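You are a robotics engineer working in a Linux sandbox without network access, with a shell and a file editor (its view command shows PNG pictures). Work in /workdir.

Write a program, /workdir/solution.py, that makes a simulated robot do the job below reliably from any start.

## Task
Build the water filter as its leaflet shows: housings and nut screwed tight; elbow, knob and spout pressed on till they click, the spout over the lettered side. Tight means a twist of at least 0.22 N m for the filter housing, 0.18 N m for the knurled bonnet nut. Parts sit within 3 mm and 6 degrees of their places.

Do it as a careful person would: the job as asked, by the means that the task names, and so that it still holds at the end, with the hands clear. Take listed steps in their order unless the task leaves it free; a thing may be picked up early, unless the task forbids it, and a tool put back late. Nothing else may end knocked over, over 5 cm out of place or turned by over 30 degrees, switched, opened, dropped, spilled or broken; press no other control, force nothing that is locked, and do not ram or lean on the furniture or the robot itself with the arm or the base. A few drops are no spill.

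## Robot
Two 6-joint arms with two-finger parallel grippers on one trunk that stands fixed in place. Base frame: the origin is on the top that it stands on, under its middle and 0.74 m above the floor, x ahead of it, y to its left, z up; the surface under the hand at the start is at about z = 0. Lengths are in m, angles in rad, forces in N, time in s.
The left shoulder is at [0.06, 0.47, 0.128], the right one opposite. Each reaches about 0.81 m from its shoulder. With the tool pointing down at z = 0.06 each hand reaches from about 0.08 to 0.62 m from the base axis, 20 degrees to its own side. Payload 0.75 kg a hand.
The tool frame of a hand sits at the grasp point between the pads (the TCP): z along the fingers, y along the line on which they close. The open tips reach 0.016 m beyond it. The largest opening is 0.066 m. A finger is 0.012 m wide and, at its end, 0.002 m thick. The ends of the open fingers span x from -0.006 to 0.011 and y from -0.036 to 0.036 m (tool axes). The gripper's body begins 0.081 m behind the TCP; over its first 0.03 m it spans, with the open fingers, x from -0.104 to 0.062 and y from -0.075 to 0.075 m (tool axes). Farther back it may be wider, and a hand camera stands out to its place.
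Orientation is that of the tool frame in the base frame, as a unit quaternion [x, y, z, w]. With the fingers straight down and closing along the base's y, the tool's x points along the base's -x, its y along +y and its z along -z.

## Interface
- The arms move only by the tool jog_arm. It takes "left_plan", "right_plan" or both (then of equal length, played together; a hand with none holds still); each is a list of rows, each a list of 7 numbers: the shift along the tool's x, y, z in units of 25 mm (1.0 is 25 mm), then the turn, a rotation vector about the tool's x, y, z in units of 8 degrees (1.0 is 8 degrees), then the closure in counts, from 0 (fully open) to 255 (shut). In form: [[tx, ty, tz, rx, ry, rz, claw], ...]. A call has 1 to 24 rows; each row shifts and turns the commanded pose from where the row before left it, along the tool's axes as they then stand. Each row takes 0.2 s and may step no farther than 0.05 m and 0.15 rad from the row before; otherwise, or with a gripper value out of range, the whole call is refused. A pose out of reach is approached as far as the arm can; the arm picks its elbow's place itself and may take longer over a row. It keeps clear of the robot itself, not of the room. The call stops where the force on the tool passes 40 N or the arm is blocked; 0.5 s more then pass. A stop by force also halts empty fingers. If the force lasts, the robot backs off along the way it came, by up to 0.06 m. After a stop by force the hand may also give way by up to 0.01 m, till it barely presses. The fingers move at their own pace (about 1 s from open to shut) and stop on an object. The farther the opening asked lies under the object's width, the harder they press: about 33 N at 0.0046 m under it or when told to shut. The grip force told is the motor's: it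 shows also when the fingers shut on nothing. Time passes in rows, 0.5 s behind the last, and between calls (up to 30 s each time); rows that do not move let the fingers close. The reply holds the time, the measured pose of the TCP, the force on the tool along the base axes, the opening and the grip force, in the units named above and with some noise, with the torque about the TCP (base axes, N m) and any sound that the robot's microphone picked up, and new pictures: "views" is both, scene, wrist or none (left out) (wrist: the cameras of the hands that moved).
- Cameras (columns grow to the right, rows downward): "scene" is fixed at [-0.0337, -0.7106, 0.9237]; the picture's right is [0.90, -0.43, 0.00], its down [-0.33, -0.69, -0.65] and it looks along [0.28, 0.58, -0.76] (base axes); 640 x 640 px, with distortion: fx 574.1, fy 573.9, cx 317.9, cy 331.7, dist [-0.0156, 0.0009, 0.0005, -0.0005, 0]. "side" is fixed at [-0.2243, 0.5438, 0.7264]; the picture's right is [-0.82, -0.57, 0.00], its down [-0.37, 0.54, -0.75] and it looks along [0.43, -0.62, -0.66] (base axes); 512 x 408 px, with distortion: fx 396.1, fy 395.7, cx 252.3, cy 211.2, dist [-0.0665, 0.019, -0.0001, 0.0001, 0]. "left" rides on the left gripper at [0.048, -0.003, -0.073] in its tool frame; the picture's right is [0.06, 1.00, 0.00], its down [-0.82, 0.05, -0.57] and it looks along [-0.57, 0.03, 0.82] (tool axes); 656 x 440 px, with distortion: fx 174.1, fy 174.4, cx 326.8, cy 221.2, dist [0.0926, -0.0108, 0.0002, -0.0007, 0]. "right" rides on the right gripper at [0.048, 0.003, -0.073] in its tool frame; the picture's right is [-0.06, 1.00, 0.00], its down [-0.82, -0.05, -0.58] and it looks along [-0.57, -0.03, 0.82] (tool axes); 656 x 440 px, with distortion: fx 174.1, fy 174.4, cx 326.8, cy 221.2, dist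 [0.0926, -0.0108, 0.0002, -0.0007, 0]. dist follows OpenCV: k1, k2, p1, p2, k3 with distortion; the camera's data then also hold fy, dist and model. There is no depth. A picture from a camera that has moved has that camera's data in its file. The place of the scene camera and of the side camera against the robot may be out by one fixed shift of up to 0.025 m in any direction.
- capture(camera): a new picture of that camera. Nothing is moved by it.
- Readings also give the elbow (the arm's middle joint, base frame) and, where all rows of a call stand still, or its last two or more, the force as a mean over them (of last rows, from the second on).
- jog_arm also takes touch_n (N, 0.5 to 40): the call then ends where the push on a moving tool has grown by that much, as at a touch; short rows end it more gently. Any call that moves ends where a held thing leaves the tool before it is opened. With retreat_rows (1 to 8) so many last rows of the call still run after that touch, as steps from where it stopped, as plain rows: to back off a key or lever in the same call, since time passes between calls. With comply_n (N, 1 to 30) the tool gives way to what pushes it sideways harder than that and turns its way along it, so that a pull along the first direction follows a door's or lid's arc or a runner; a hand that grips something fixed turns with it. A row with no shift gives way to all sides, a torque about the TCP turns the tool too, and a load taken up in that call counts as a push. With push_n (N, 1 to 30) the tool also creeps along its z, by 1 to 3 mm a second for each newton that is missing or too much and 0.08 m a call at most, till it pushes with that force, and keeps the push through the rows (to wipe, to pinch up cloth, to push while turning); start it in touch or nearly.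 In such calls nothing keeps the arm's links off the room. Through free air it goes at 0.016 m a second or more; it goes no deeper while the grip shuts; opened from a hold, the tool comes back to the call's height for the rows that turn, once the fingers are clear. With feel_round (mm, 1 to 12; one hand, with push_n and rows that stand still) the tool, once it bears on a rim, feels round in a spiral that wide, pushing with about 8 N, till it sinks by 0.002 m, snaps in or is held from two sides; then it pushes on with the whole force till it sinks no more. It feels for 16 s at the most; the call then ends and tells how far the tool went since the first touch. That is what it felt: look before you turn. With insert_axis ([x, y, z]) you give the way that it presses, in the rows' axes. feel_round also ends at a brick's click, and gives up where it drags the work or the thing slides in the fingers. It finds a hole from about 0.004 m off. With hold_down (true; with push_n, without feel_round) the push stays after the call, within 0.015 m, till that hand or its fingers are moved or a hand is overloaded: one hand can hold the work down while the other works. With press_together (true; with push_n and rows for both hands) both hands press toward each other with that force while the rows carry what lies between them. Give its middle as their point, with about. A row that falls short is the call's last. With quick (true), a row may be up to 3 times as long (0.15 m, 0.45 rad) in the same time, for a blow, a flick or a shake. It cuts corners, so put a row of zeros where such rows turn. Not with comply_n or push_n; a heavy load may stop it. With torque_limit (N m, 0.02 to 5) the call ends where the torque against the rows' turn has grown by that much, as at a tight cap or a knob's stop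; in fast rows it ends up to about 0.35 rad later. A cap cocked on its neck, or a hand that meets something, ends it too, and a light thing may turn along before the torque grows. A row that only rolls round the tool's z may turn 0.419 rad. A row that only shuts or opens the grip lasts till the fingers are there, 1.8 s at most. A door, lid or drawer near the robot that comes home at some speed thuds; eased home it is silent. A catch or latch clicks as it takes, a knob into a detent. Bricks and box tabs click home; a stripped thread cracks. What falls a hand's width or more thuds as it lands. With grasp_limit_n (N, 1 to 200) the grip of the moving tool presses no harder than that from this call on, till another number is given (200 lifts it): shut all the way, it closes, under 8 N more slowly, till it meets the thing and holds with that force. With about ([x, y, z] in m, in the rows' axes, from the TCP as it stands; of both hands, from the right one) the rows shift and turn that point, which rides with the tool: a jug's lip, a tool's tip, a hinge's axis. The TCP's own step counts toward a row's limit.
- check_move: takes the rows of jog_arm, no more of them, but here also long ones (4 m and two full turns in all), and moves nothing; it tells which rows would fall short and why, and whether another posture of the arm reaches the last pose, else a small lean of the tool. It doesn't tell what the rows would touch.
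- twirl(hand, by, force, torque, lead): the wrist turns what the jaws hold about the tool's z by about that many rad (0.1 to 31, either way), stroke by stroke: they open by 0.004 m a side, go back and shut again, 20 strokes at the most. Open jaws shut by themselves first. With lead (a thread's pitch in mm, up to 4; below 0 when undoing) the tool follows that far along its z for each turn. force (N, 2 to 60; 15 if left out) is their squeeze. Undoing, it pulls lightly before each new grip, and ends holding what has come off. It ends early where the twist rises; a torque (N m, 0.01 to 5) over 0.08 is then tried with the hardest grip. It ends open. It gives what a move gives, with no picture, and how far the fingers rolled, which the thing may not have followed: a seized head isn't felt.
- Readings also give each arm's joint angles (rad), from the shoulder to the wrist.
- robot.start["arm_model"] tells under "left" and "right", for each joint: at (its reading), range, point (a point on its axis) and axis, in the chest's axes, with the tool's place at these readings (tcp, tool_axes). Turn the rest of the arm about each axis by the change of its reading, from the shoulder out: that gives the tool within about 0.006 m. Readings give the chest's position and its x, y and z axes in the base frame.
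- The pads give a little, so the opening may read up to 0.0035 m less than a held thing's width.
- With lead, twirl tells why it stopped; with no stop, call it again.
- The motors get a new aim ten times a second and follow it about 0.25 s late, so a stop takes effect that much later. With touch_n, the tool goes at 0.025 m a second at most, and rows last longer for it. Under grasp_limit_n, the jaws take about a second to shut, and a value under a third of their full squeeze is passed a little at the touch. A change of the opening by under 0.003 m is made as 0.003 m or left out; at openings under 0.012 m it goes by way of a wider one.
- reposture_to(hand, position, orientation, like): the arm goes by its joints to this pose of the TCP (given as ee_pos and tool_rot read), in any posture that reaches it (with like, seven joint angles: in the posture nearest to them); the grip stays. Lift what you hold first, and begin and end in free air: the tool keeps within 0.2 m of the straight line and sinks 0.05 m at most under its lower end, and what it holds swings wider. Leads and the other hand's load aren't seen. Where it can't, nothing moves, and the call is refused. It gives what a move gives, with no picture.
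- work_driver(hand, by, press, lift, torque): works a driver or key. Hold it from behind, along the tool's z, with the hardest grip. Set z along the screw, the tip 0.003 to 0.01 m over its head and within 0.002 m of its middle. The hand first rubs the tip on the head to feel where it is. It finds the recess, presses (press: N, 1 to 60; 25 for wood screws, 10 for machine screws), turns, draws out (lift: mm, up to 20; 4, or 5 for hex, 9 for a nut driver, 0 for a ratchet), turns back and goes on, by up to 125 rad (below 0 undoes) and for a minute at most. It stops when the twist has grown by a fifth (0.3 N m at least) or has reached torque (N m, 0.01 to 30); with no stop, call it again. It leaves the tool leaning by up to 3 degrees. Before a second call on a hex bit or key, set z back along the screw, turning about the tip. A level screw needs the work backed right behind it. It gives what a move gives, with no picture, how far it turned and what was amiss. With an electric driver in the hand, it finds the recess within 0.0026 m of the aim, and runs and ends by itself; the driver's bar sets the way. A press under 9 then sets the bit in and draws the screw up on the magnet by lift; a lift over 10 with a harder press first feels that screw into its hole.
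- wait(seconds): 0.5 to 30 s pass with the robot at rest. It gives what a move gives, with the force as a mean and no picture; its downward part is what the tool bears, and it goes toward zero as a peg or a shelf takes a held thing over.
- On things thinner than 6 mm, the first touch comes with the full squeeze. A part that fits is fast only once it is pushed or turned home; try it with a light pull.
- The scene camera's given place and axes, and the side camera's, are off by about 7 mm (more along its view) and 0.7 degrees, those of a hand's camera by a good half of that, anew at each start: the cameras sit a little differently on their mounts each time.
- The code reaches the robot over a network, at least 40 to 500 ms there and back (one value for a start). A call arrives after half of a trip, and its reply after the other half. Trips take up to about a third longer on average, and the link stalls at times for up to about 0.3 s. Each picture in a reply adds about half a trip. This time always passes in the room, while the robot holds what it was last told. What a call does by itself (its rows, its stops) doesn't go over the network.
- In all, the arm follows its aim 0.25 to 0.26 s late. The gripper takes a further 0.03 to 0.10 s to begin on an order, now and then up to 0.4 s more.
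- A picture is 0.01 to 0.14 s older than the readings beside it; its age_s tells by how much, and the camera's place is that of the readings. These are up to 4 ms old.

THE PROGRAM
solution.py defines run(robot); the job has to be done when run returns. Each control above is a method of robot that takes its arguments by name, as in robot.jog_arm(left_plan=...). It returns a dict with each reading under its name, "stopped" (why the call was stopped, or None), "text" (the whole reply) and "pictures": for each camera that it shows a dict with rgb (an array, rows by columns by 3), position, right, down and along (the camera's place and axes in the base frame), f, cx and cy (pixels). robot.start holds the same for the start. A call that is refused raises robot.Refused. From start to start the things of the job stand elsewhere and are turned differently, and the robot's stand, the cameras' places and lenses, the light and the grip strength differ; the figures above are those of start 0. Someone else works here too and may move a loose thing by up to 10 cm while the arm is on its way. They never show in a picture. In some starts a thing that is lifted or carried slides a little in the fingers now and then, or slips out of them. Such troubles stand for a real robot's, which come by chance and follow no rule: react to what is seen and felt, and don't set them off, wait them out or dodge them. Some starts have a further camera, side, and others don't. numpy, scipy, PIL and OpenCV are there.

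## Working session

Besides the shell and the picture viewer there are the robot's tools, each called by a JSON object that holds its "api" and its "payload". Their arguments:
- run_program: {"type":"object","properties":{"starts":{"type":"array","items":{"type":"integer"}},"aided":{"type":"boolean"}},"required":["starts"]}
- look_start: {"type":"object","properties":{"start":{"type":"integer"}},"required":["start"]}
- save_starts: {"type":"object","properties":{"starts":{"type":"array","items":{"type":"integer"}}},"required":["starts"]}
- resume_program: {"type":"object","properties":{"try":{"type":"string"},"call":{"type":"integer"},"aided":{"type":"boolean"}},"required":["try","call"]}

Start 0 reads:
t: 0.0
left_ee_pos: [0.2778, 0.077, 0.2763]
left_tool_rot: [0.003, 1.0, 0.007, -0.003]
left_wrist_force: [-0.5, 0.8, -0.3]
left_wrist_torque: [0.02, 0.04, 0.02]
left_finger_gap: 0.066
left_finger_force: 0.1
left_joint angles: [1.065, 0.38, 0.0, 0.88, 0.0, 1.897, 1.059]
left_elbow: [0.141, 0.324, 0.384]
right_ee_pos: [0.3171, -0.1538, 0.2217]
right_tool_rot: [-0.002, 1.0, -0.006, -0.004]
right_wrist_force: [0.6, -0.4, -0.2]
right_wrist_torque: [0.02, 0.01, -0.01]
right_finger_gap: 0.066
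right_finger_force: 0.0
right_joint angles: [0.888, 0.175, 0.0, 1.368, -0.002, 1.614, 0.883]
right_elbow: [0.1299, -0.3841, 0.4131]
chest position: [0.0002, 0.0001, 0.1279]
chest axes: [[1.0, -0.0004, 0.0], [0.0004, 1.0, 0.0], [0.0, 0.0, 1.0]]
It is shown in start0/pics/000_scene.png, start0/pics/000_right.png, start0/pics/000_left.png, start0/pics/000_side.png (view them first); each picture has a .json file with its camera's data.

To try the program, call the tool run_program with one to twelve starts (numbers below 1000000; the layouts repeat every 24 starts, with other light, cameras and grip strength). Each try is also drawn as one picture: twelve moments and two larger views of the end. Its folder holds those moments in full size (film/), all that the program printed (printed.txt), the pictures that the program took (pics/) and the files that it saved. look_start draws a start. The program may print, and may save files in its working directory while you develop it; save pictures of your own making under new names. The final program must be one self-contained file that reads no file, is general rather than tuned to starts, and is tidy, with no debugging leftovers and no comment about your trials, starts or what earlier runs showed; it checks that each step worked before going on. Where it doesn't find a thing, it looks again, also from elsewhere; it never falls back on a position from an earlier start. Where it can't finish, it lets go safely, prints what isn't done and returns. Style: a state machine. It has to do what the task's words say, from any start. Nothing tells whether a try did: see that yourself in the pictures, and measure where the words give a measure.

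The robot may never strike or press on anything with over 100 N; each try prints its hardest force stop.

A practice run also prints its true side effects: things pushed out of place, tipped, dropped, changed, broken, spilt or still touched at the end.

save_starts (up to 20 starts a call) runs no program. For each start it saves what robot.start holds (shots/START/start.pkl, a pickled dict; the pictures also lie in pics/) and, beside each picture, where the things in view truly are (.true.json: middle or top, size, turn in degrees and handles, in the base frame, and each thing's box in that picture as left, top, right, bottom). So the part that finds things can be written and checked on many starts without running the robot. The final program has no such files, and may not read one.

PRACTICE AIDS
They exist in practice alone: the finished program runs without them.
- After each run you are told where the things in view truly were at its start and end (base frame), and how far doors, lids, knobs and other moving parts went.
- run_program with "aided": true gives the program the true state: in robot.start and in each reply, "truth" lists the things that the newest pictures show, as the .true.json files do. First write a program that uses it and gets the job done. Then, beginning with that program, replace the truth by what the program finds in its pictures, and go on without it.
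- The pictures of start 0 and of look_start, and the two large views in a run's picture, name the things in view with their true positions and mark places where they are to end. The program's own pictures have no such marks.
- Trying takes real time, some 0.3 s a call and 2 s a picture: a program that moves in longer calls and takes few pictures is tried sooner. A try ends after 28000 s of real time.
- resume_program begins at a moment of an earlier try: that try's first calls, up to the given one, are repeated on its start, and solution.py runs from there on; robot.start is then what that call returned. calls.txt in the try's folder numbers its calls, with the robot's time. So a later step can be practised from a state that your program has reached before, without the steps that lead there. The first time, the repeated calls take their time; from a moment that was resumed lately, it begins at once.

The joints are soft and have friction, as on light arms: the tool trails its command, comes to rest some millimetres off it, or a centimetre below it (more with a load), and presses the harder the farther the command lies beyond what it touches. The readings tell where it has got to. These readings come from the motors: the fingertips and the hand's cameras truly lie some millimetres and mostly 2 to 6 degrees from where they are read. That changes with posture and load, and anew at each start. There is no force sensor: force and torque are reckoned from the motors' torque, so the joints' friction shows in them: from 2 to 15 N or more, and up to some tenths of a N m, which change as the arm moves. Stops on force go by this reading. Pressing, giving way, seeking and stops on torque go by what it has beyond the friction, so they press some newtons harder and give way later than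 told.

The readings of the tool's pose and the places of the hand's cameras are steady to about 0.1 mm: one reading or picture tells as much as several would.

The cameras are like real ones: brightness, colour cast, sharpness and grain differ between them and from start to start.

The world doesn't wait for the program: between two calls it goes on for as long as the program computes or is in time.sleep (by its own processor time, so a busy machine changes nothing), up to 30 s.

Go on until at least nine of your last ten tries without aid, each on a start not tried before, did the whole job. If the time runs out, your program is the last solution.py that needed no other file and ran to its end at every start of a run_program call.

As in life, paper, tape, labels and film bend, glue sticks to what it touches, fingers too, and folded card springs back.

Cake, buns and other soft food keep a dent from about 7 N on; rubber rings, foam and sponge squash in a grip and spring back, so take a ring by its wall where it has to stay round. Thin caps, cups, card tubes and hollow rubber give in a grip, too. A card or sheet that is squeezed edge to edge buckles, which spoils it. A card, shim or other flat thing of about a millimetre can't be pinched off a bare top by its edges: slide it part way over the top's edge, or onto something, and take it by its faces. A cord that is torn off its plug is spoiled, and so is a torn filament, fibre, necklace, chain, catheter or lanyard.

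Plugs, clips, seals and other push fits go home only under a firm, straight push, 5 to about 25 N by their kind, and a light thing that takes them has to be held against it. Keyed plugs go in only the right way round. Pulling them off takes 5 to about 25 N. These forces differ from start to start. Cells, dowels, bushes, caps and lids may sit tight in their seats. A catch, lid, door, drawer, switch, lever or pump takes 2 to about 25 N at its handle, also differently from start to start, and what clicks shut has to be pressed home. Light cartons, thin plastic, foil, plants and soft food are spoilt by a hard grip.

```bash
cd /workdir; ls -laR . | head -60; cat start0/pics/*.json; nproc; free -g; python3 -c "import cv2, scipy, numpy; print(cv2.__version__, scipy.__version__, numpy.__version__)"
```

```text
.:
total 16
drwxr-xr-x  4 agent agent 4096 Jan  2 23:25 .
drwxr-xr-x 22 root  root  4096 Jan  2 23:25 ..
drwxr-xr-x  2 agent agent 4096 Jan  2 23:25 pics
drwxr-xr-x  3 agent agent 4096 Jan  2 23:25 start0

./pics:
total 8
drwxr-xr-x 2 agent agent 4096 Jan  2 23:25 .
drwxr-xr-x 4 agent agent 4096 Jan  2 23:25 ..

./start0:
total 12
drwxr-xr-x 3 agent agent 4096 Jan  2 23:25 .
drwxr-xr-x 4 agent agent 4096 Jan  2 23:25 ..
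drwxr-xr-x 2 agent agent 4096 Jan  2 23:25 pics

./start0/pics:
total 1936
drwxr-xr-x 2 agent agent   4096 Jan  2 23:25 .
drwxr-xr-x 3 agent agent   4096 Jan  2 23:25 ..
-rw-r--r-- 1 agent agent    274 Jan  1  1970 000_left.json
-rw-r--r-- 1 agent agent 448914 Jan  1  1970 000_left.png
-rw-r--r-- 1 agent agent    278 Jan  1  1970 000_right.json
-rw-r--r-- 1 agent agent 442818 Jan  1  1970 000_right.png
-rw-r--r-- 1 agent agent    278 Jan  1  1970 000_scene.json
-rw-r--r-- 1 agent agent 677521 Jan  1  1970 000_scene.png
-rw-r--r-- 1 agent agent    278 Jan  1  1970 000_side.json
-rw-r--r-- 1 agent agent 380476 Jan  1  1970 000_side.png
{"position": [0.2311, 0.0736, 0.3509], "right": [-0.0524, 0.9985, 0.0159], "down": [0.8205, 0.034, 0.5706], "along": [0.5692, 0.0429, -0.821], "f": 174.1, "cx": 326.8, "cy": 221.2, "fy": 174.4, "dist": [0.0926, -0.0108, 0.0002, -0.0007, 0], "model": "radial", "age_s": 0.05}{"position": [0.271, -0.1506, 0.295], "right": [0.0576, 0.9983, -0.0118], "down": [0.8208, -0.0406, 0.5697], "along": [0.5682, -0.0424, -0.8217], "f": 174.1, "cx": 326.8, "cy": 221.2, "fy": 174.4, "dist": [0.0926, -0.0108, 0.0002, -0.0007, 0], "model": "radial", "age_s": 0.038}{"position": [-0.0337, -0.7106, 0.9237], "right": [0.904, -0.4275, 0.0], "down": [-0.3264, -0.6902, -0.6458], "along": [0.2761, 0.5838, -0.7635], "f": 574.1, "cx": 317.9, "cy": 331.7, "fy": 573.9, "dist": [-0.0156, 0.0009, 0.0005, -0.0005, 0], "model": "radial", "age_s": 0.022}{"position": [-0.2243, 0.5438, 0.7264], "right": [-0.8228, -0.5683, 0.0], "down": [-0.3749, 0.5429, -0.7515], "along": [0.4271, -0.6183, -0.6598], "f": 396.1, "cx": 252.3, "cy": 211.2, "fy": 395.7, "dist": [-0.0665, 0.019, -0.0001, 0.0001, 0], "model": "radial", "age_s": 0.025}2
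               total        used        free      shared  buff/cache   available
Mem:               3           0           3           0           0           3
Swap:              0           0           0
4.12.0 1.16.1 2.3.5
```

View /workdir/start0/pics/000_scene.png

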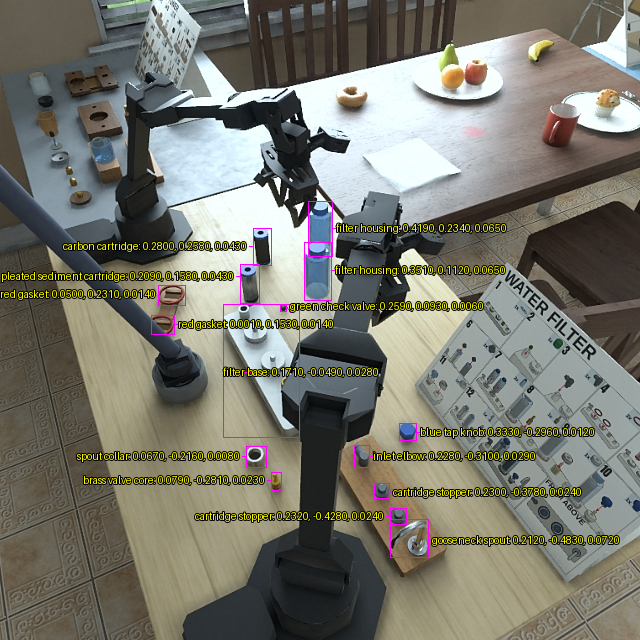

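View /workdir/start0/pics/000_right.png

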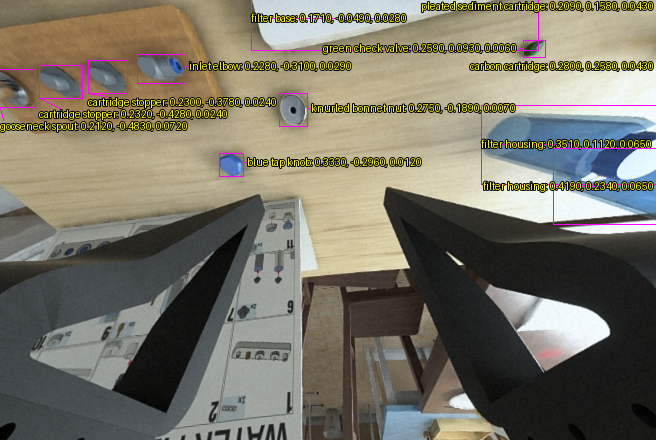

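View /workdir/start0/pics/000_left.png

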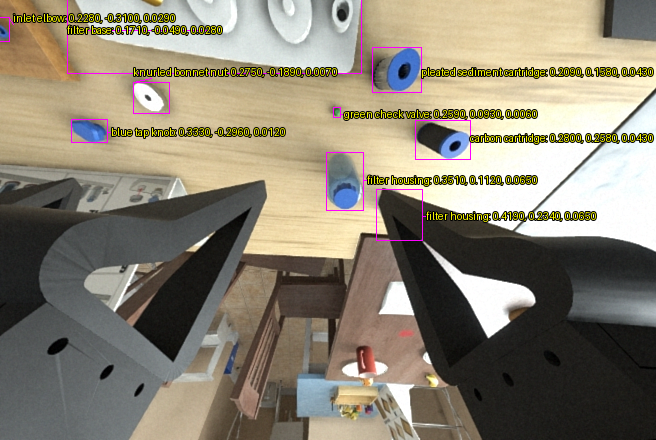

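View /workdir/start0/pics/000_side.png

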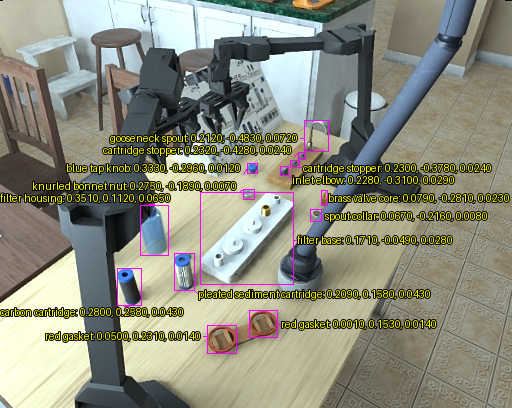

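{"api": "save_starts", "payload": {"starts": [0,1,2,3,4,5,6,7,8,9,10,11]}}

```text
shots/0: start.pkl, pics/000_scene.true.json, pics/000_right.true.json, pics/000_left.true.json, pics/000_side.true.json
shots/1: start.pkl, pics/000_scene.true.json, pics/000_right.true.json, pics/000_left.true.json, pics/000_side.true.json
shots/2: start.pkl, pics/000_scene.true.json, pics/000_right.true.json, pics/000_left.true.json, pics/000_side.true.json
shots/3: start.pkl, pics/000_scene.true.json, pics/000_right.true.json, pics/000_left.true.json, pics/000_side.true.json
shots/4: start.pkl, pics/000_scene.true.json, pics/000_right.true.json, pics/000_left.true.json, pics/000_side.true.json
shots/5: start.pkl, pics/000_scene.true.json, pics/000_right.true.json, pics/000_left.true.json, pics/000_side.true.json
shots/6: start.pkl, pics/000_scene.true.json, pics/000_right.true.json, pics/000_left.true.json, pics/000_side.true.json
shots/7: start.pkl, pics/000_scene.true.json, pics/000_right.true.json, pics/000_left.true.json, pics/000_side.true.json
shots/8: start.pkl, pics/000_scene.true.json, pics/000_right.true.json, pics/000_left.true.json, pics/000_side.true.json
shots/9: start.pkl, pics/000_scene.true.json, pics/000_right.true.json, pics/000_left.true.json, pics/000_side.true.json
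shots/10: start.pkl, pics/000_scene.true.json, pics/000_right.true.json, pics/000_left.true.json, pics/000_side.true.json
shots/11: start.pkl, pics/000_scene.true.json, pics/000_right.true.json, pics/000_left.true.json, pics/000_side.true.json
```

{"api": "save_starts", "payload": {"starts": [12,13,14,15,16,17,18,19,20,21,22,23]}}

```text
shots/12: start.pkl, pics/000_scene.true.json, pics/000_right.true.json, pics/000_left.true.json, pics/000_side.true.json
shots/13: start.pkl, pics/000_scene.true.json, pics/000_right.true.json, pics/000_left.true.json, pics/000_side.true.json
shots/14: start.pkl, pics/000_scene.true.json, pics/000_right.true.json, pics/000_left.true.json, pics/000_side.true.json
shots/15: start.pkl, pics/000_scene.true.json, pics/000_right.true.json, pics/000_left.true.json, pics/000_side.true.json
shots/16: start.pkl, pics/000_scene.true.json, pics/000_right.true.json, pics/000_left.true.json, pics/000_side.true.json
shots/17: start.pkl, pics/000_scene.true.json, pics/000_right.true.json, pics/000_left.true.json, pics/000_side.true.json
shots/18: start.pkl, pics/000_scene.true.json, pics/000_right.true.json, pics/000_left.true.json, pics/000_side.true.json
shots/19: start.pkl, pics/000_scene.true.json, pics/000_right.true.json, pics/000_left.true.json, pics/000_side.true.json
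shots/20: start.pkl, pics/000_scene.true.json, pics/000_right.true.json, pics/000_left.true.json, pics/000_side.true.json
shots/21: start.pkl, pics/000_scene.true.json, pics/000_right.true.json, pics/000_left.true.json, pics/000_side.true.json
shots/22: start.pkl, pics/000_scene.true.json, pics/000_right.true.json, pics/000_left.true.json, pics/000_side.true.json
shots/23: start.pkl, pics/000_scene.true.json, pics/000_right.true.json, pics/000_left.true.json, pics/000_side.true.json
```

```bash
cd /workdir; cat shots/0/pics/000_scene.true.json; echo; python3 -c "
import pickle
d=pickle.load(open('shots/0/start.pkl','rb'))
for k,v in d.items():
    if k=='pictures':
        for c,p in v.items(): print(c,{a:(b if a!='rgb' else b.shape) for a,b in p.items()})
    else: print(k,':',v)
"
```

```text
{"time_s": 0.0, "things": [{"name": "filter base", "centre": [0.171, -0.049, 0.028], "size": [0.31, 0.09, 0.056], "yaw": -89.0, "tilt": 0, "foot_top_z": [0.0, 0.056], "box": [223, 304, 299, 437]}, {"name": "green check valve", "centre": [0.259, 0.093, 0.006], "size": [0.012, 0.012, 0.012], "yaw": -91.0, "tilt": 0, "foot_top_z": [0.0, 0.012], "box": [280, 305, 286, 311]}, {"name": "red gasket", "centre": [0.05, 0.231, 0.014], "size": [0.058, 0.058, 0.005], "yaw": -122.0, "tilt": 0, "foot_top_z": [0.012, 0.017], "box": [158, 285, 185, 305]}, {"name": "pleated sediment cartridge", "centre": [0.209, 0.158, 0.043], "size": [0.034, 0.034, 0.085], "yaw": -92.0, "tilt": 0, "foot_top_z": [0.0, 0.085], "box": [240, 264, 259, 303]}, {"name": "cartridge stopper", "centre": [0.23, -0.378, 0.024], "size": [0.026, 0.026, 0.022], "yaw": -88.0, "tilt": 0, "foot_top_z": [0.013, 0.035], "box": [374, 483, 389, 498]}, {"name": "red gasket", "centre": [0.001, 0.153, 0.014], "size": [0.058, 0.058, 0.005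], "yaw": -122.0, "tilt": 0, "foot_top_z": [0.012, 0.017], "box": [151, 315, 174, 334]}, {"name": "carbon cartridge", "centre": [0.28, 0.258, 0.043], "size": [0.034, 0.034, 0.085], "yaw": -109.0, "tilt": 0, "foot_top_z": [0.0, 0.085], "box": [253, 228, 271, 265]}, {"name": "cartridge stopper", "centre": [0.232, -0.428, 0.024], "size": [0.026, 0.026, 0.022], "yaw": -88.0, "tilt": 0, "foot_top_z": [0.013, 0.035], "box": [390, 508, 406, 524]}, {"name": "brass valve core", "centre": [0.079, -0.281, 0.023], "size": [0.016, 0.016, 0.046], "yaw": -123.0, "tilt": 0, "foot_top_z": [0.0, 0.046], "box": [271, 472, 281, 490]}, {"name": "spout collar", "centre": [0.067, -0.216, 0.008], "size": [0.036, 0.036, 0.016], "yaw": -100.0, "tilt": 0, "foot_top_z": [0.0, 0.016], "box": [246, 446, 266, 467]}, {"name": "inlet elbow", "centre": [0.228, -0.31, 0.029], "size": [0.033, 0.018, 0.035], "yaw": -88.0, "tilt": 0, "foot_top_z": [0.011, 0.046], "box": [354, 445, 369, 467]}, {"name": "filter housing", "centre": [0.351, 0.112, 0.065], "size": [0.057, 0.057, 0.13], "yaw": -89.0, "tilt": 0, "foot_top_z": [0.0, 0.13], "box": [304, 242, 331, 300]}, {"name": "filter housing", "centre": [0.419, 0.234, 0.065], "size": [0.057, 0.057, 0.13], "yaw": -118.0, "tilt": 0, "foot_top_z": [0.0, 0.13], "box": [308, 201, 332, 256]}, {"name": "knurled bonnet nut", "centre": [0.275, -0.189, 0.007], "size": [0.034, 0.034, 0.013], "yaw": -106.0, "tilt": 0, "foot_top_z": [0.0, 0.013]}, {"name": "blue tap knob", "centre": [0.333, -0.296, 0.012], "size": [0.031, 0.031, 0.023], "yaw": -80.0, "tilt": 0, "foot_top_z": [0.0, 0.023], "box": [399, 423, 416, 440]}, {"name": "gooseneck spout", "centre": [0.212, -0.483, 0.072], "size": [0.031, 0.073, 0.129], "yaw": -88.0, "tilt": 0, "foot_top_z": [0.008, 0.137], "box": [390,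 519, 428, 557]}]}
stopped : None
text : t: 0.0
left_ee_pos: [0.2778, 0.077, 0.2763]
left_tool_rot: [0.003, 1.0, 0.007, -0.003]
left_wrist_force: [-0.5, 0.8, -0.3]
left_wrist_torque: [0.02, 0.04, 0.02]
left_finger_gap: 0.066
left_finger_force: 0.1
left_joint angles: [1.065, 0.38, 0.0, 0.88, 0.0, 1.897, 1.059]
left_elbow: [0.141, 0.324, 0.384]
right_ee_pos: [0.3171, -0.1538, 0.2217]
right_tool_rot: [-0.002, 1.0, -0.006, -0.004]
right_wrist_force: [0.6, -0.4, -0.2]
right_wrist_torque: [0.02, 0.01, -0.01]
right_finger_gap: 0.066
right_finger_force: 0.0
right_joint angles: [0.888, 0.175, 0.0, 1.368, -0.002, 1.614, 0.883]
right_elbow: [0.1299, -0.3841, 0.4131]
chest position: [0.0002, 0.0001, 0.1279]
chest axes: [[1.0, -0.0004, 0.0], [0.0004, 1.0, 0.0], [0.0, 0.0, 1.0]]
t : 0.0
left_ee_pos : [0.2778, 0.077, 0.2763]
left_tool_rot : [0.003, 1.0, 0.007, -0.003]
left_wrist_force : [-0.5, 0.8, -0.3]
left_wrist_torque : [0.02, 0.04, 0.02]
left_finger_gap : 0.066
left_finger_force : 0.1
left_joint angles : [1.065, 0.38, 0.0, 0.88, 0.0, 1.897, 1.059]
left_elbow : [0.141, 0.324, 0.384]
right_ee_pos : [0.3171, -0.1538, 0.2217]
right_tool_rot : [-0.002, 1.0, -0.006, -0.004]
right_wrist_force : [0.6, -0.4, -0.2]
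right_wrist_torque : [0.02, 0.01, -0.01]
right_finger_gap : 0.066
right_finger_force : 0.0
right_joint angles : [0.888, 0.175, 0.0, 1.368, -0.002, 1.614, 0.883]
right_elbow : [0.1299, -0.3841, 0.4131]
chest position : [0.0002, 0.0001, 0.1279]
chest axes : [[1.0, -0.0004, 0.0], [0.0004, 1.0, 0.0], [0.0, 0.0, 1.0]]
scene {'position': array([-0.0337, -0.7106,  0.9237]), 'right': array([ 0.904 , -0.4275,  0.    ]), 'down': array([-0.3264, -0.6902, -0.6458]), 'along': array([ 0.2761,  0.5838, -0.7635]), 'f': 574.1, 'cx': 317.9, 'cy': 331.7, 'fy': 573.9, 'dist': array([-0.0156,  0.0009,  0.0005, -0.0005,  0.    ]), 'model': 'radial', 'age_s': 0.022, 'rgb': (640, 640, 3)}
right {'position': array([ 0.271 , -0.1506,  0.295 ]), 'right': array([ 0.0576,  0.9983, -0.0118]), 'down': array([ 0.8208, -0.0406,  0.5697]), 'along': array([ 0.5682, -0.0424, -0.8217]), 'f': 174.1, 'cx': 326.8, 'cy': 221.2, 'fy': 174.4, 'dist': array([ 0.0926, -0.0108,  0.0002, -0.0007,  0.    ]), 'model': 'radial', 'age_s': 0.038, 'rgb': (440, 656, 3)}
left {'position': array([0.2311, 0.0736, 0.3509]), 'right': array([-0.0524,  0.9985,  0.0159]), 'down': array([0.8205, 0.034 , 0.5706]), 'along': array([ 0.5692,  0.0429, -0.821 ]), 'f': 174.1, 'cx': 326.8, 'cy': 221.2, 'fy': 174.4, 'dist': array([ 0.0926, -0.0108,  0.0002, -0.0007,  0.    ]), 'model': 'radial', 'age_s': 0.05, 'rgb': (440, 656, 3)}
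side {'position': array([-0.2243,  0.5438,  0.7264]), 'right': array([-0.8228, -0.5683,  0.    ]), 'down': array([-0.3749,  0.5429, -0.7515]), 'along': array([ 0.4271, -0.6183, -0.6598]), 'f': 396.1, 'cx': 252.3, 'cy': 211.2, 'fy': 395.7, 'dist': array([-0.0665,  0.019 , -0.0001,  0.0001,  0.    ]), 'model': 'radial', 'age_s': 0.025, 'rgb': (408, 512, 3)}
arm_model : {'left': {'at': [1.06465, 0.38101, 0.0, 0.8793, 0.0, 1.89787, 1.05872], 'range': [[-3.05433, 3.05433], [-1.81514, 1.22173], [0.0, 0.0], [0.03491, 3.10669], [-3.05433, 3.05433], [-1.8326, 2.19911], [-3.05433, 3.05433]], 'point': [[0.06, 0.47, -0.048], [0.06, 0.47, 0.0], [0.06, 0.47, 0.0], [0.1409, 0.3241, 0.2564], [0.2332, 0.1575, 0.3175], [0.2794, 0.0743, 0.348], [0.2786, 0.0758, 0.2433]], 'axis': [[0.0, 0.0, -1.0], [0.8746, 0.4849, 0.0], [0.0, 0.0, 0.0], [0.8746, 0.4849, 0.0], [-0.4617, 0.8328, -0.3055], [0.8746, 0.4849, 0.0], [0.008, -0.0145, 0.9999]], 'slides': [False, False, False, False, False, False, False], 'tcp': [0.2779, 0.0771, 0.1483], 'tool_axes': [[-1.0, 0.005, 0.0073], [0.0051, 0.9999, 0.0144], [-0.0072, 0.0145, -0.9999]]}, 'right': {'at': [0.88855, 0.17453, 0.0, 1.36869, -0.00105, 1.61356, 0.88314], 'range': [[-3.05433, 3.05433], [-1.81514, 1.22173], [0.0, 0.0], [0.03491, 3.10669], [-3.05433, 3.05433], [-1.8326, 2.19911], [-3.05433, 3.05433]], 'point': [[0.06, -0.47, -0.048], [0.06, -0.47, 0.0], [0.06, -0.47, 0.0], [0.1298, -0.3841, 0.2851], [0.2559, -0.2289, 0.2907], [0.3189, -0.1513, 0.2934], [0.318, -0.1526, 0.1887]], 'axis': [[0.0, 0.0, 1.0], [-0.7761, 0.6306, 0.0], [0.0, 0.0, 0.0], [-0.7761, 0.6306, 0.0], [0.6303, 0.7758, 0.0276], [-0.7761, 0.6306, -0.0011], [-0.0088, -0.0125, -0.9999]], 'slides': [False, False, False, False, False, False, False], 'tcp': [0.3172, -0.1538, 0.0937], 'tool_axes':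 [[-1.0, -0.0045, 0.008], [-0.0046, 0.9999, -0.0124], [-0.008, -0.0125, -0.9999]]}}
```

```bash
cd /workdir; mkdir -p dev view; cat > dev/mont.py <<'E'
import pickle, cv2, numpy as np, sys
for g in range(4):
    ims=[]
    for s in range(6*g,6*g+6):
        d=pickle.load(open(f'shots/{s}/start.pkl','rb'))
        im=d['pictures']['scene']['rgb'][:,:,::-1].copy()
        cv2.putText(im,str(s)+' '+','.join(d['pictures']),(5,25),0,0.8,(0,255,255),2)
        ims.append(cv2.resize(im,(640,640)))
        print(s,{c:(p['rgb'].shape,np.round(p['position'],2).tolist(),p['f']) for c,p in d['pictures'].items()})
    cv2.imwrite(f'view/m{g}.png',np.vstack([np.hstack(ims[:3]),np.hstack(ims[3:])]))
E
python3 dev/mont.py; python3 -c "
import pickle,cv2
d=pickle.load(open('shots/0/start.pkl','rb'))
im=d['pictures']['scene']['rgb'][250:600,400:640,::-1]
cv2.imwrite('view/a.png',cv2.resize(im,None,fx=4,fy=4,interpolation=cv2.INTER_CUBIC))
"
```

```text
0 {'scene': ((640, 640, 3), [-0.03, -0.71, 0.92], 574.1), 'right': ((440, 656, 3), [0.27, -0.15, 0.3], 174.1), 'left': ((440, 656, 3), [0.23, 0.07, 0.35], 174.1), 'side': ((408, 512, 3), [-0.22, 0.54, 0.73], 396.1)}
1 {'scene': ((640, 640, 3), [-0.32, 0.45, 0.78], 561.0), 'right': ((440, 656, 3), [0.35, -0.47, 0.29], 174.1), 'left': ((440, 656, 3), [0.29, 0.11, 0.3], 174.1), 'side': ((408, 512, 3), [-0.18, -0.76, 0.78], 462.7)}
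2 {'scene': ((640, 640, 3), [-0.23, -1.18, 1.48], 856.4), 'right': ((440, 656, 3), [0.27, -0.15, 0.3], 174.1), 'left': ((440, 656, 3), [0.28, 0.14, 0.3], 174.1), 'side': ((408, 512, 3), [-0.08, -0.72, 0.91], 412.1)}
3 {'scene': ((640, 640, 3), [-0.35, 0.51, 1.25], 814.7), 'right': ((440, 656, 3), [0.26, -0.17, 0.33], 174.1), 'left': ((440, 656, 3), [0.29, 0.11, 0.3], 174.1), 'side': ((408, 512, 3), [-0.6, -1.33, 1.18], 520.2)}
4 {'scene': ((640, 640, 3), [-0.58, -1.01, 0.82], 777.0), 'right': ((440, 656, 3), [0.32, -0.19, 0.3], 174.1), 'left': ((440, 656, 3), [0.29, 0.09, 0.3], 174.1), 'side': ((408, 512, 3), [-0.26, 0.66, 0.65], 459.1)}
5 {'scene': ((640, 640, 3), [-0.31, -0.76, 0.78], 563.8), 'right': ((440, 656, 3), [0.28, -0.13, 0.29], 174.1), 'left': ((440, 656, 3), [0.28, 0.13, 0.3], 174.1), 'side': ((408, 512, 3), [-0.32, 0.59, 0.7], 441.2)}
6 {'scene': ((640, 640, 3), [-0.01, -0.72, 0.96], 578.4), 'right': ((440, 656, 3), [0.28, -0.13, 0.34], 174.1), 'left': ((440, 656, 3), [0.29, 0.11, 0.3], 174.1), 'side': ((408, 512, 3), [-0.65, -1.27, 1.25], 520.2)}
7 {'scene': ((640, 640, 3), [-0.36, -0.79, 1.18], 747.4), 'right': ((440, 656, 3), [0.28, -0.14, 0.32], 174.1), 'left': ((440, 656, 3), [0.28, 0.13, 0.33], 174.1), 'side': ((408, 512, 3), [0.81, -0.58, 0.67], 423.2)}
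8 {'scene': ((640, 640, 3), [-0.48, 0.76, 0.89], 856.4), 'right': ((440, 656, 3), [0.3, -0.23, 0.3], 174.1), 'left': ((440, 656, 3), [0.3, 0.06, 0.29], 174.1), 'side': ((408, 512, 3), [-0.24, -0.76, 0.77], 423.9)}
9 {'scene': ((640, 640, 3), [-0.14, -1.01, 1.13], 828.7), 'right': ((440, 656, 3), [0.26, -0.17, 0.3], 174.1), 'left': ((440, 656, 3), [0.29, 0.12, 0.33], 174.1), 'side': ((408, 512, 3), [-0.24, 0.56, 0.74], 428.5)}
10 {'scene': ((640, 640, 3), [-0.7, 0.63, 0.89], 856.4), 'right': ((440, 656, 3), [0.35, -0.47, 0.29], 174.1), 'left': ((440, 656, 3), [0.28, 0.13, 0.3], 174.1), 'side': ((408, 512, 3), [-0.21, -1.08, 1.01], 520.2)}
11 {'scene': ((640, 640, 3), [0.7, -0.72, 0.7], 596.8), 'right': ((440, 656, 3), [0.22, -0.12, 0.35], 174.1), 'left': ((440, 656, 3), [0.28, 0.14, 0.3], 174.1), 'side': ((408, 512, 3), [-0.43, 0.41, 0.8], 455.7)}
12 {'scene': ((640, 640, 3), [-0.52, 0.82, 0.92], 727.1), 'right': ((440, 656, 3), [0.35, -0.47, 0.29], 174.1), 'left': ((440, 656, 3), [0.29, 0.09, 0.3], 174.1), 'side': ((408, 512, 3), [-0.68, -1.33, 1.13], 520.2)}
13 {'scene': ((640, 640, 3), [-0.19, -0.89, 1.17], 810.5), 'right': ((440, 656, 3), [0.23, -0.08, 0.34], 174.1), 'left': ((440, 656, 3), [0.28, 0.12, 0.3], 174.1), 'side': ((408, 512, 3), [-0.14, 0.68, 0.66], 409.7)}
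14 {'scene': ((640, 640, 3), [-0.35, -1.03, 0.99], 810.3), 'right': ((440, 656, 3), [0.25, -0.19, 0.35], 174.1), 'left': ((440, 656, 3), [0.29, 0.1, 0.3], 174.1), 'side': ((408, 512, 3), [-0.35, 0.5, 0.78], 442.0)}
15 {'scene': ((640, 640, 3), [-0.14, -0.73, 0.84], 570.4), 'right': ((440, 656, 3), [0.27, -0.15, 0.32], 174.1), 'left': ((440, 656, 3), [0.3, 0.08, 0.33], 174.1), 'side': ((408, 512, 3), [-0.33, 0.44, 0.72], 400.6)}
16 {'scene': ((640, 640, 3), [-0.51, -1.17, 1.33], 856.4), 'right': ((440, 656, 3), [0.29, -0.11, 0.29], 174.1), 'left': ((440, 656, 3), [0.29, 0.11, 0.3], 174.1), 'side': ((408, 512, 3), [-0.33, 0.64, 1.11], 520.2)}
17 {'scene': ((640, 640, 3), [-0.13, -0.78, 0.76], 583.5), 'right': ((440, 656, 3), [0.27, -0.16, 0.29], 174.1), 'left': ((440, 656, 3), [0.29, 0.11, 0.3], 174.1), 'side': ((408, 512, 3), [-0.39, -1.27, 1.27], 520.2)}
18 {'scene': ((640, 640, 3), [-0.2, -0.95, 1.15], 798.9), 'right': ((440, 656, 3), [0.28, -0.14, 0.29], 174.1), 'left': ((440, 656, 3), [0.32, 0.19, 0.3], 174.1), 'side': ((408, 512, 3), [0.56, -0.51, 0.94], 332.5)}
19 {'scene': ((640, 640, 3), [-0.21, 0.32, 0.96], 671.1), 'right': ((440, 656, 3), [0.27, -0.16, 0.3], 174.1), 'left': ((440, 656, 3), [0.27, 0.15, 0.3], 174.1), 'side': ((408, 512, 3), [-0.19, -0.81, 0.74], 419.4)}
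20 {'scene': ((640, 640, 3), [-0.01, -0.86, 0.8], 544.3), 'right': ((440, 656, 3), [0.34, -0.25, 0.29], 174.1), 'left': ((440, 656, 3), [0.29, 0.1, 0.32], 174.1), 'side': ((408, 512, 3), [-0.17, 0.35, 0.94], 407.5)}
21 {'scene': ((640, 640, 3), [-0.47, -1.0, 0.98], 810.2), 'right': ((440, 656, 3), [0.27, -0.14, 0.29], 174.1), 'left': ((440, 656, 3), [0.28, 0.13, 0.33], 174.1), 'side': ((408, 512, 3), [-0.22, 0.44, 0.93], 393.6)}
22 {'scene': ((640, 640, 3), [-0.26, 0.43, 0.88], 623.5), 'right': ((440, 656, 3), [0.28, -0.13, 0.29], 174.1), 'left': ((440, 656, 3), [0.27, 0.16, 0.35], 174.1), 'side': ((408, 512, 3), [-0.4, -0.84, 1.14], 520.2)}
23 {'scene': ((640, 640, 3), [-0.4, -1.06, 1.51], 856.4), 'right': ((440, 656, 3), [0.28, -0.13, 0.29], 174.1), 'left': ((440, 656, 3), [0.28, 0.12, 0.3], 174.1), 'side': ((408, 512, 3), [-0.38, 0.52, 0.77], 446.4)}
```

View /workdir/view/m0.png

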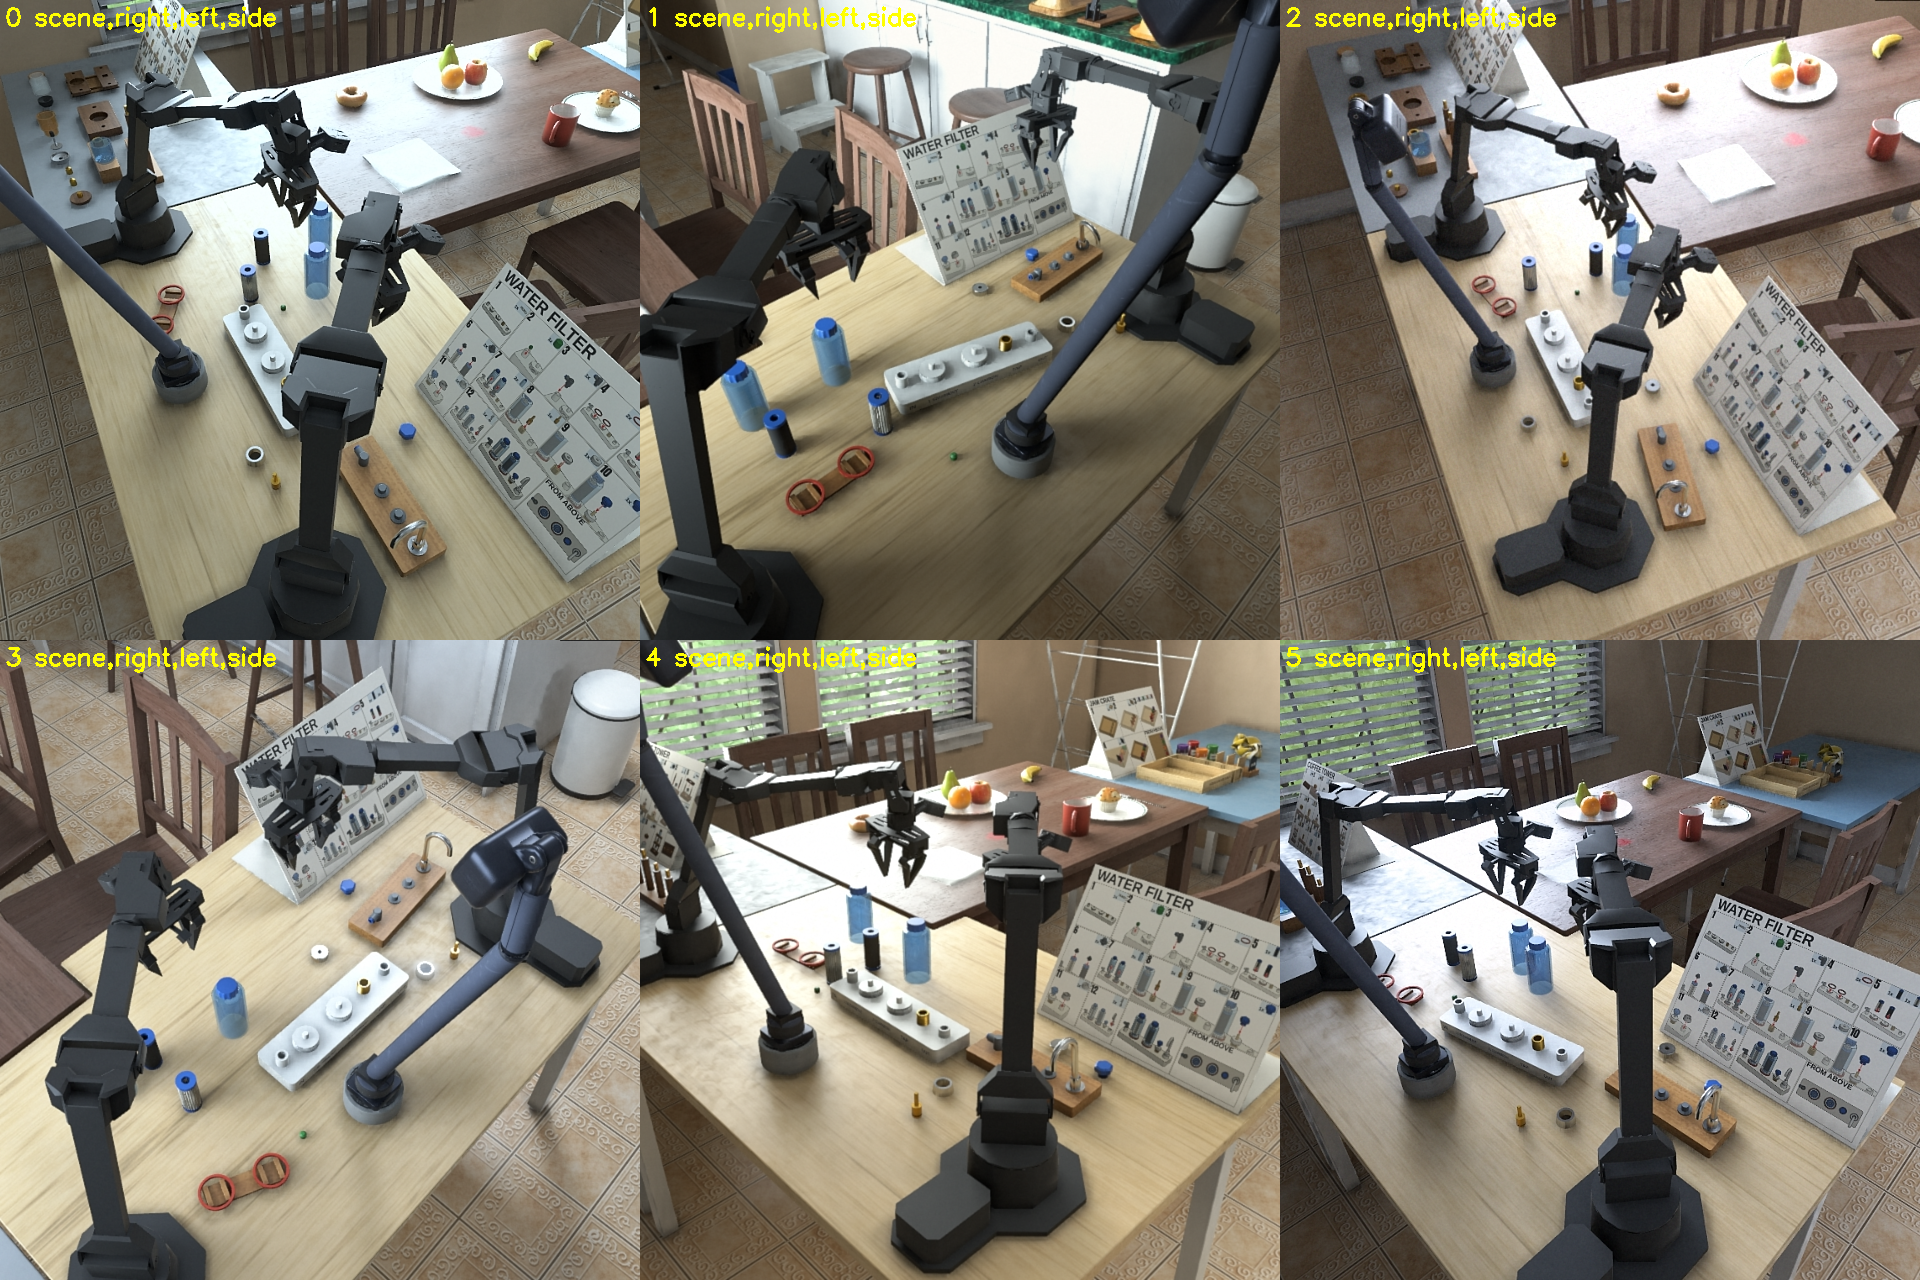

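View /workdir/view/a.png

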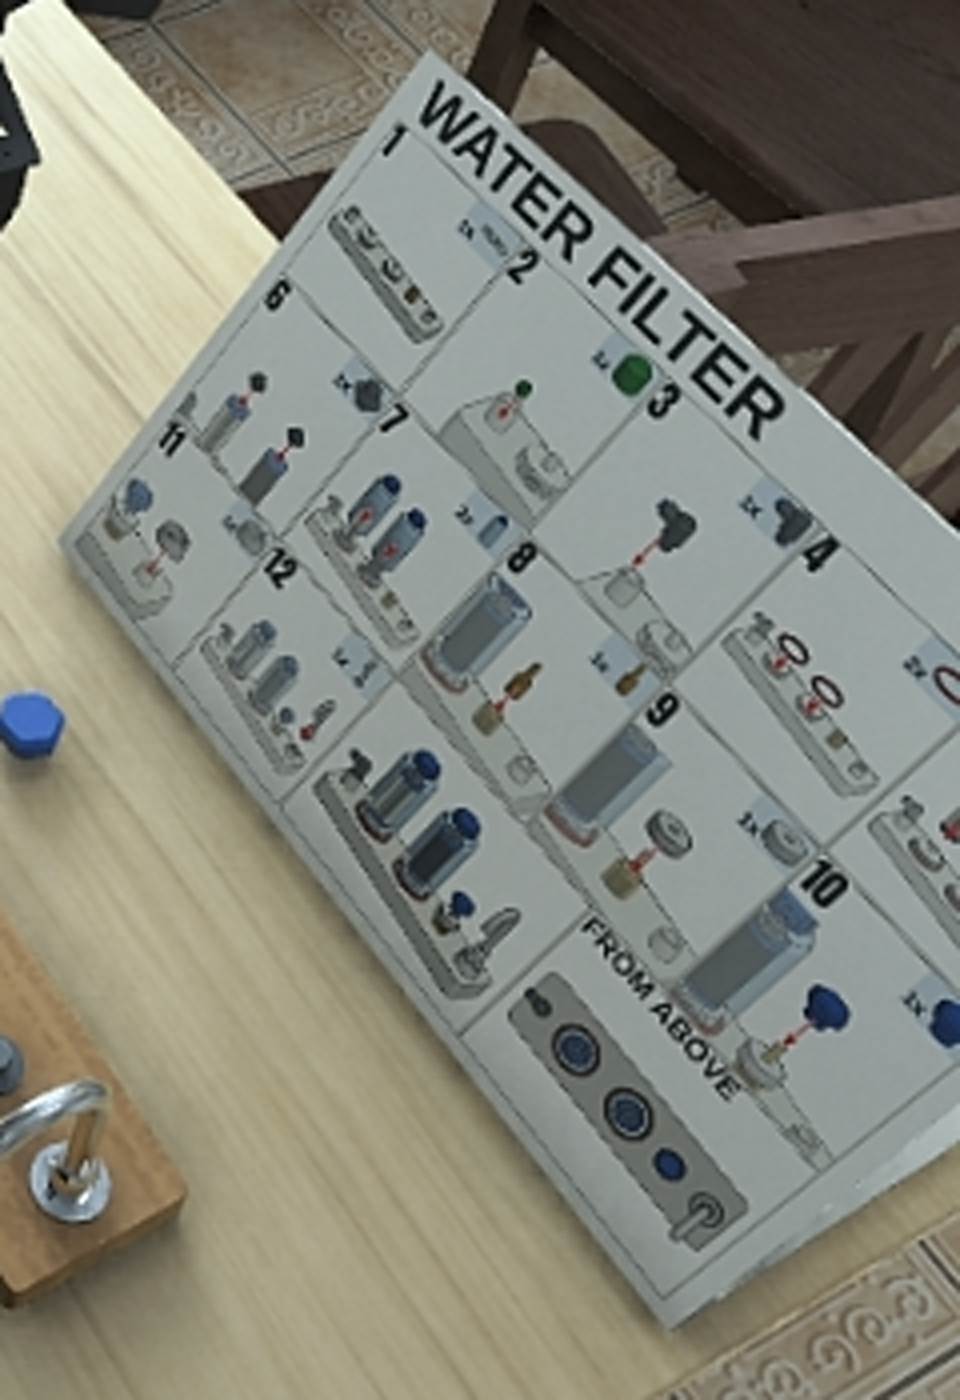

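```bash
cd /workdir; cat > dev/stat.py <<'E'
import json, numpy as np, collections, glob
D=collections.defaultdict(list)
for s in range(24):
    seen=[]
    for f in glob.glob(f'shots/{s}/pics/*.true.json'):
        for t in json.load(open(f))['things']:
            k=(t['name'],tuple(t.get('centre',t.get('top',[]))))
            if k in seen: continue
            seen.append(k)
            D[t['name']].append((s,t))
for n,l in D.items():
    c=np.array([t['centre'] for s,t in l]); y=np.array([t['yaw'] for s,t in l]); sz=np.array([t['size'] for s,t in l])
    print(n,len(l),'min',c.min(0),'max',c.max(0),'yaw',y.min(),y.max(),'size',sz.min(0),sz.max(0), set(k for s,t in l for k in t)-{'name','centre','size','yaw','tilt','foot_top_z','box'})
import cv2
im=np.full((700,1300,3),255,np.uint8)
import colorsys
for i,(n,l) in enumerate(D.items()):
    col=tuple(int(220*v) for v in colorsys.hsv_to_rgb(i/len(D),1,1 if i%2 else .6))
    cv2.putText(im,n,(5,15+15*i),0,.5,col,1)
    for s,t in l:
        x,y=t['centre'][:2]
        cv2.putText(im,str(s),(int(650-1000*y),int(600-1000*x)),0,.35,col,1)
for p in [(0,0),(.06,.47),(.06,-.47)]: cv2.circle(im,(int(650-1000*p[1]),int(600-1000*p[0])),50,(0,0,0))
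cv2.imwrite('view/a.png',im)
for s,t in D['filter base']: print(s,t['centre'],t['yaw'])
E
python3 dev/stat.py
```

```text
filter base 24 min [ 0.134 -0.069  0.028] max [ 0.218 -0.03   0.028] yaw -109.0 -71.0 size [0.31  0.09  0.056] [0.31  0.09  0.056] set()
green check valve 23 min [-0.013  0.031  0.006] max [0.276 0.192 0.006] yaw -118.0 -54.0 size [0.012 0.012 0.012] [0.012 0.012 0.012] set()
red gasket 48 min [-0.022  0.1    0.014] max [0.226 0.348 0.014] yaw -122.0 -57.0 size [0.058 0.058 0.005] [0.058 0.058 0.005] set()
pleated sediment cartridge 24 min [0.055 0.074 0.043] max [0.341 0.23  0.043] yaw -129.0 -62.0 size [0.034 0.034 0.085] [0.034 0.034 0.085] set()
cartridge stopper 48 min [ 0.203 -0.508  0.024] max [ 0.292 -0.316  0.033] yaw -146.0 -76.0 size [0.026 0.026 0.022] [0.026 0.026 0.022] set()
carbon cartridge 24 min [0.163 0.152 0.043] max [0.354 0.3   0.043] yaw -129.0 -58.0 size [0.034 0.034 0.085] [0.034 0.034 0.085] set()
brass valve core 24 min [ 0.02  -0.38   0.023] max [ 0.284 -0.191  0.023] yaw -123.0 -52.0 size [0.016 0.016 0.046] [0.016 0.016 0.046] set()
spout collar 24 min [ 0.022 -0.305  0.008] max [ 0.272 -0.128  0.008] yaw -127.0 -54.0 size [0.036 0.036 0.016] [0.036 0.036 0.016] set()
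inlet elbow 24 min [ 0.201 -0.466  0.029] max [ 0.277 -0.249  0.03 ] yaw -100.0 106.0 size [0.033 0.018 0.035] [0.033 0.018 0.035] set()
filter housing 48 min [0.237 0.052 0.065] max [0.458 0.344 0.065] yaw -124.0 -56.0 size [0.057 0.057 0.13 ] [0.057 0.057 0.13 ] set()
knurled bonnet nut 24 min [ 0.271 -0.315  0.007] max [ 0.428 -0.158  0.007] yaw -124.0 -52.0 size [0.034 0.034 0.013] [0.034 0.034 0.013] set()
blue tap knob 24 min [ 0.28  -0.415  0.012] max [ 0.377 -0.249  0.012] yaw -117.0 -57.0 size [0.031 0.031 0.023] [0.031 0.031 0.023] set()
gooseneck spout 24 min [ 0.184 -0.536  0.021] max [ 0.254 -0.418  0.072] yaw -158.0 -52.0 size [0.031 0.073 0.129] [0.031 0.073 0.129] set()
fittings rack 1 min [ 0.227 -0.365  0.011] max [ 0.227 -0.365  0.011] yaw -90.0 -90.0 size [0.23  0.084 0.022] [0.23  0.084 0.022] set()
0 [0.171, -0.049, 0.028] -89.0
1 [0.191, -0.062, 0.028] -106.0
2 [0.151, -0.059, 0.028] -89.0
3 [0.147, -0.069, 0.028] -91.0
4 [0.213, -0.04, 0.028] -90.0
5 [0.168, -0.033, 0.028] -78.0
6 [0.194, -0.031, 0.028] -84.0
7 [0.185, -0.054, 0.028] -86.0
8 [0.143, -0.05, 0.028] -89.0
9 [0.206, -0.041, 0.028] -92.0
10 [0.215, -0.039, 0.028] -79.0
11 [0.166, -0.03, 0.028] -104.0
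12 [0.18, -0.042, 0.028] -79.0
13 [0.159, -0.036, 0.028] -75.0
14 [0.14, -0.053, 0.028] -101.0
15 [0.21, -0.058, 0.028] -92.0
16 [0.202, -0.047, 0.028] -99.0
17 [0.185, -0.038, 0.028] -98.0
18 [0.171, -0.041, 0.028] -89.0
19 [0.134, -0.046, 0.028] -95.0
20 [0.17, -0.055, 0.028] -76.0
21 [0.215, -0.031, 0.028] -85.0
22 [0.167, -0.046, 0.028] -71.0
23 [0.218, -0.053, 0.028] -109.0
```

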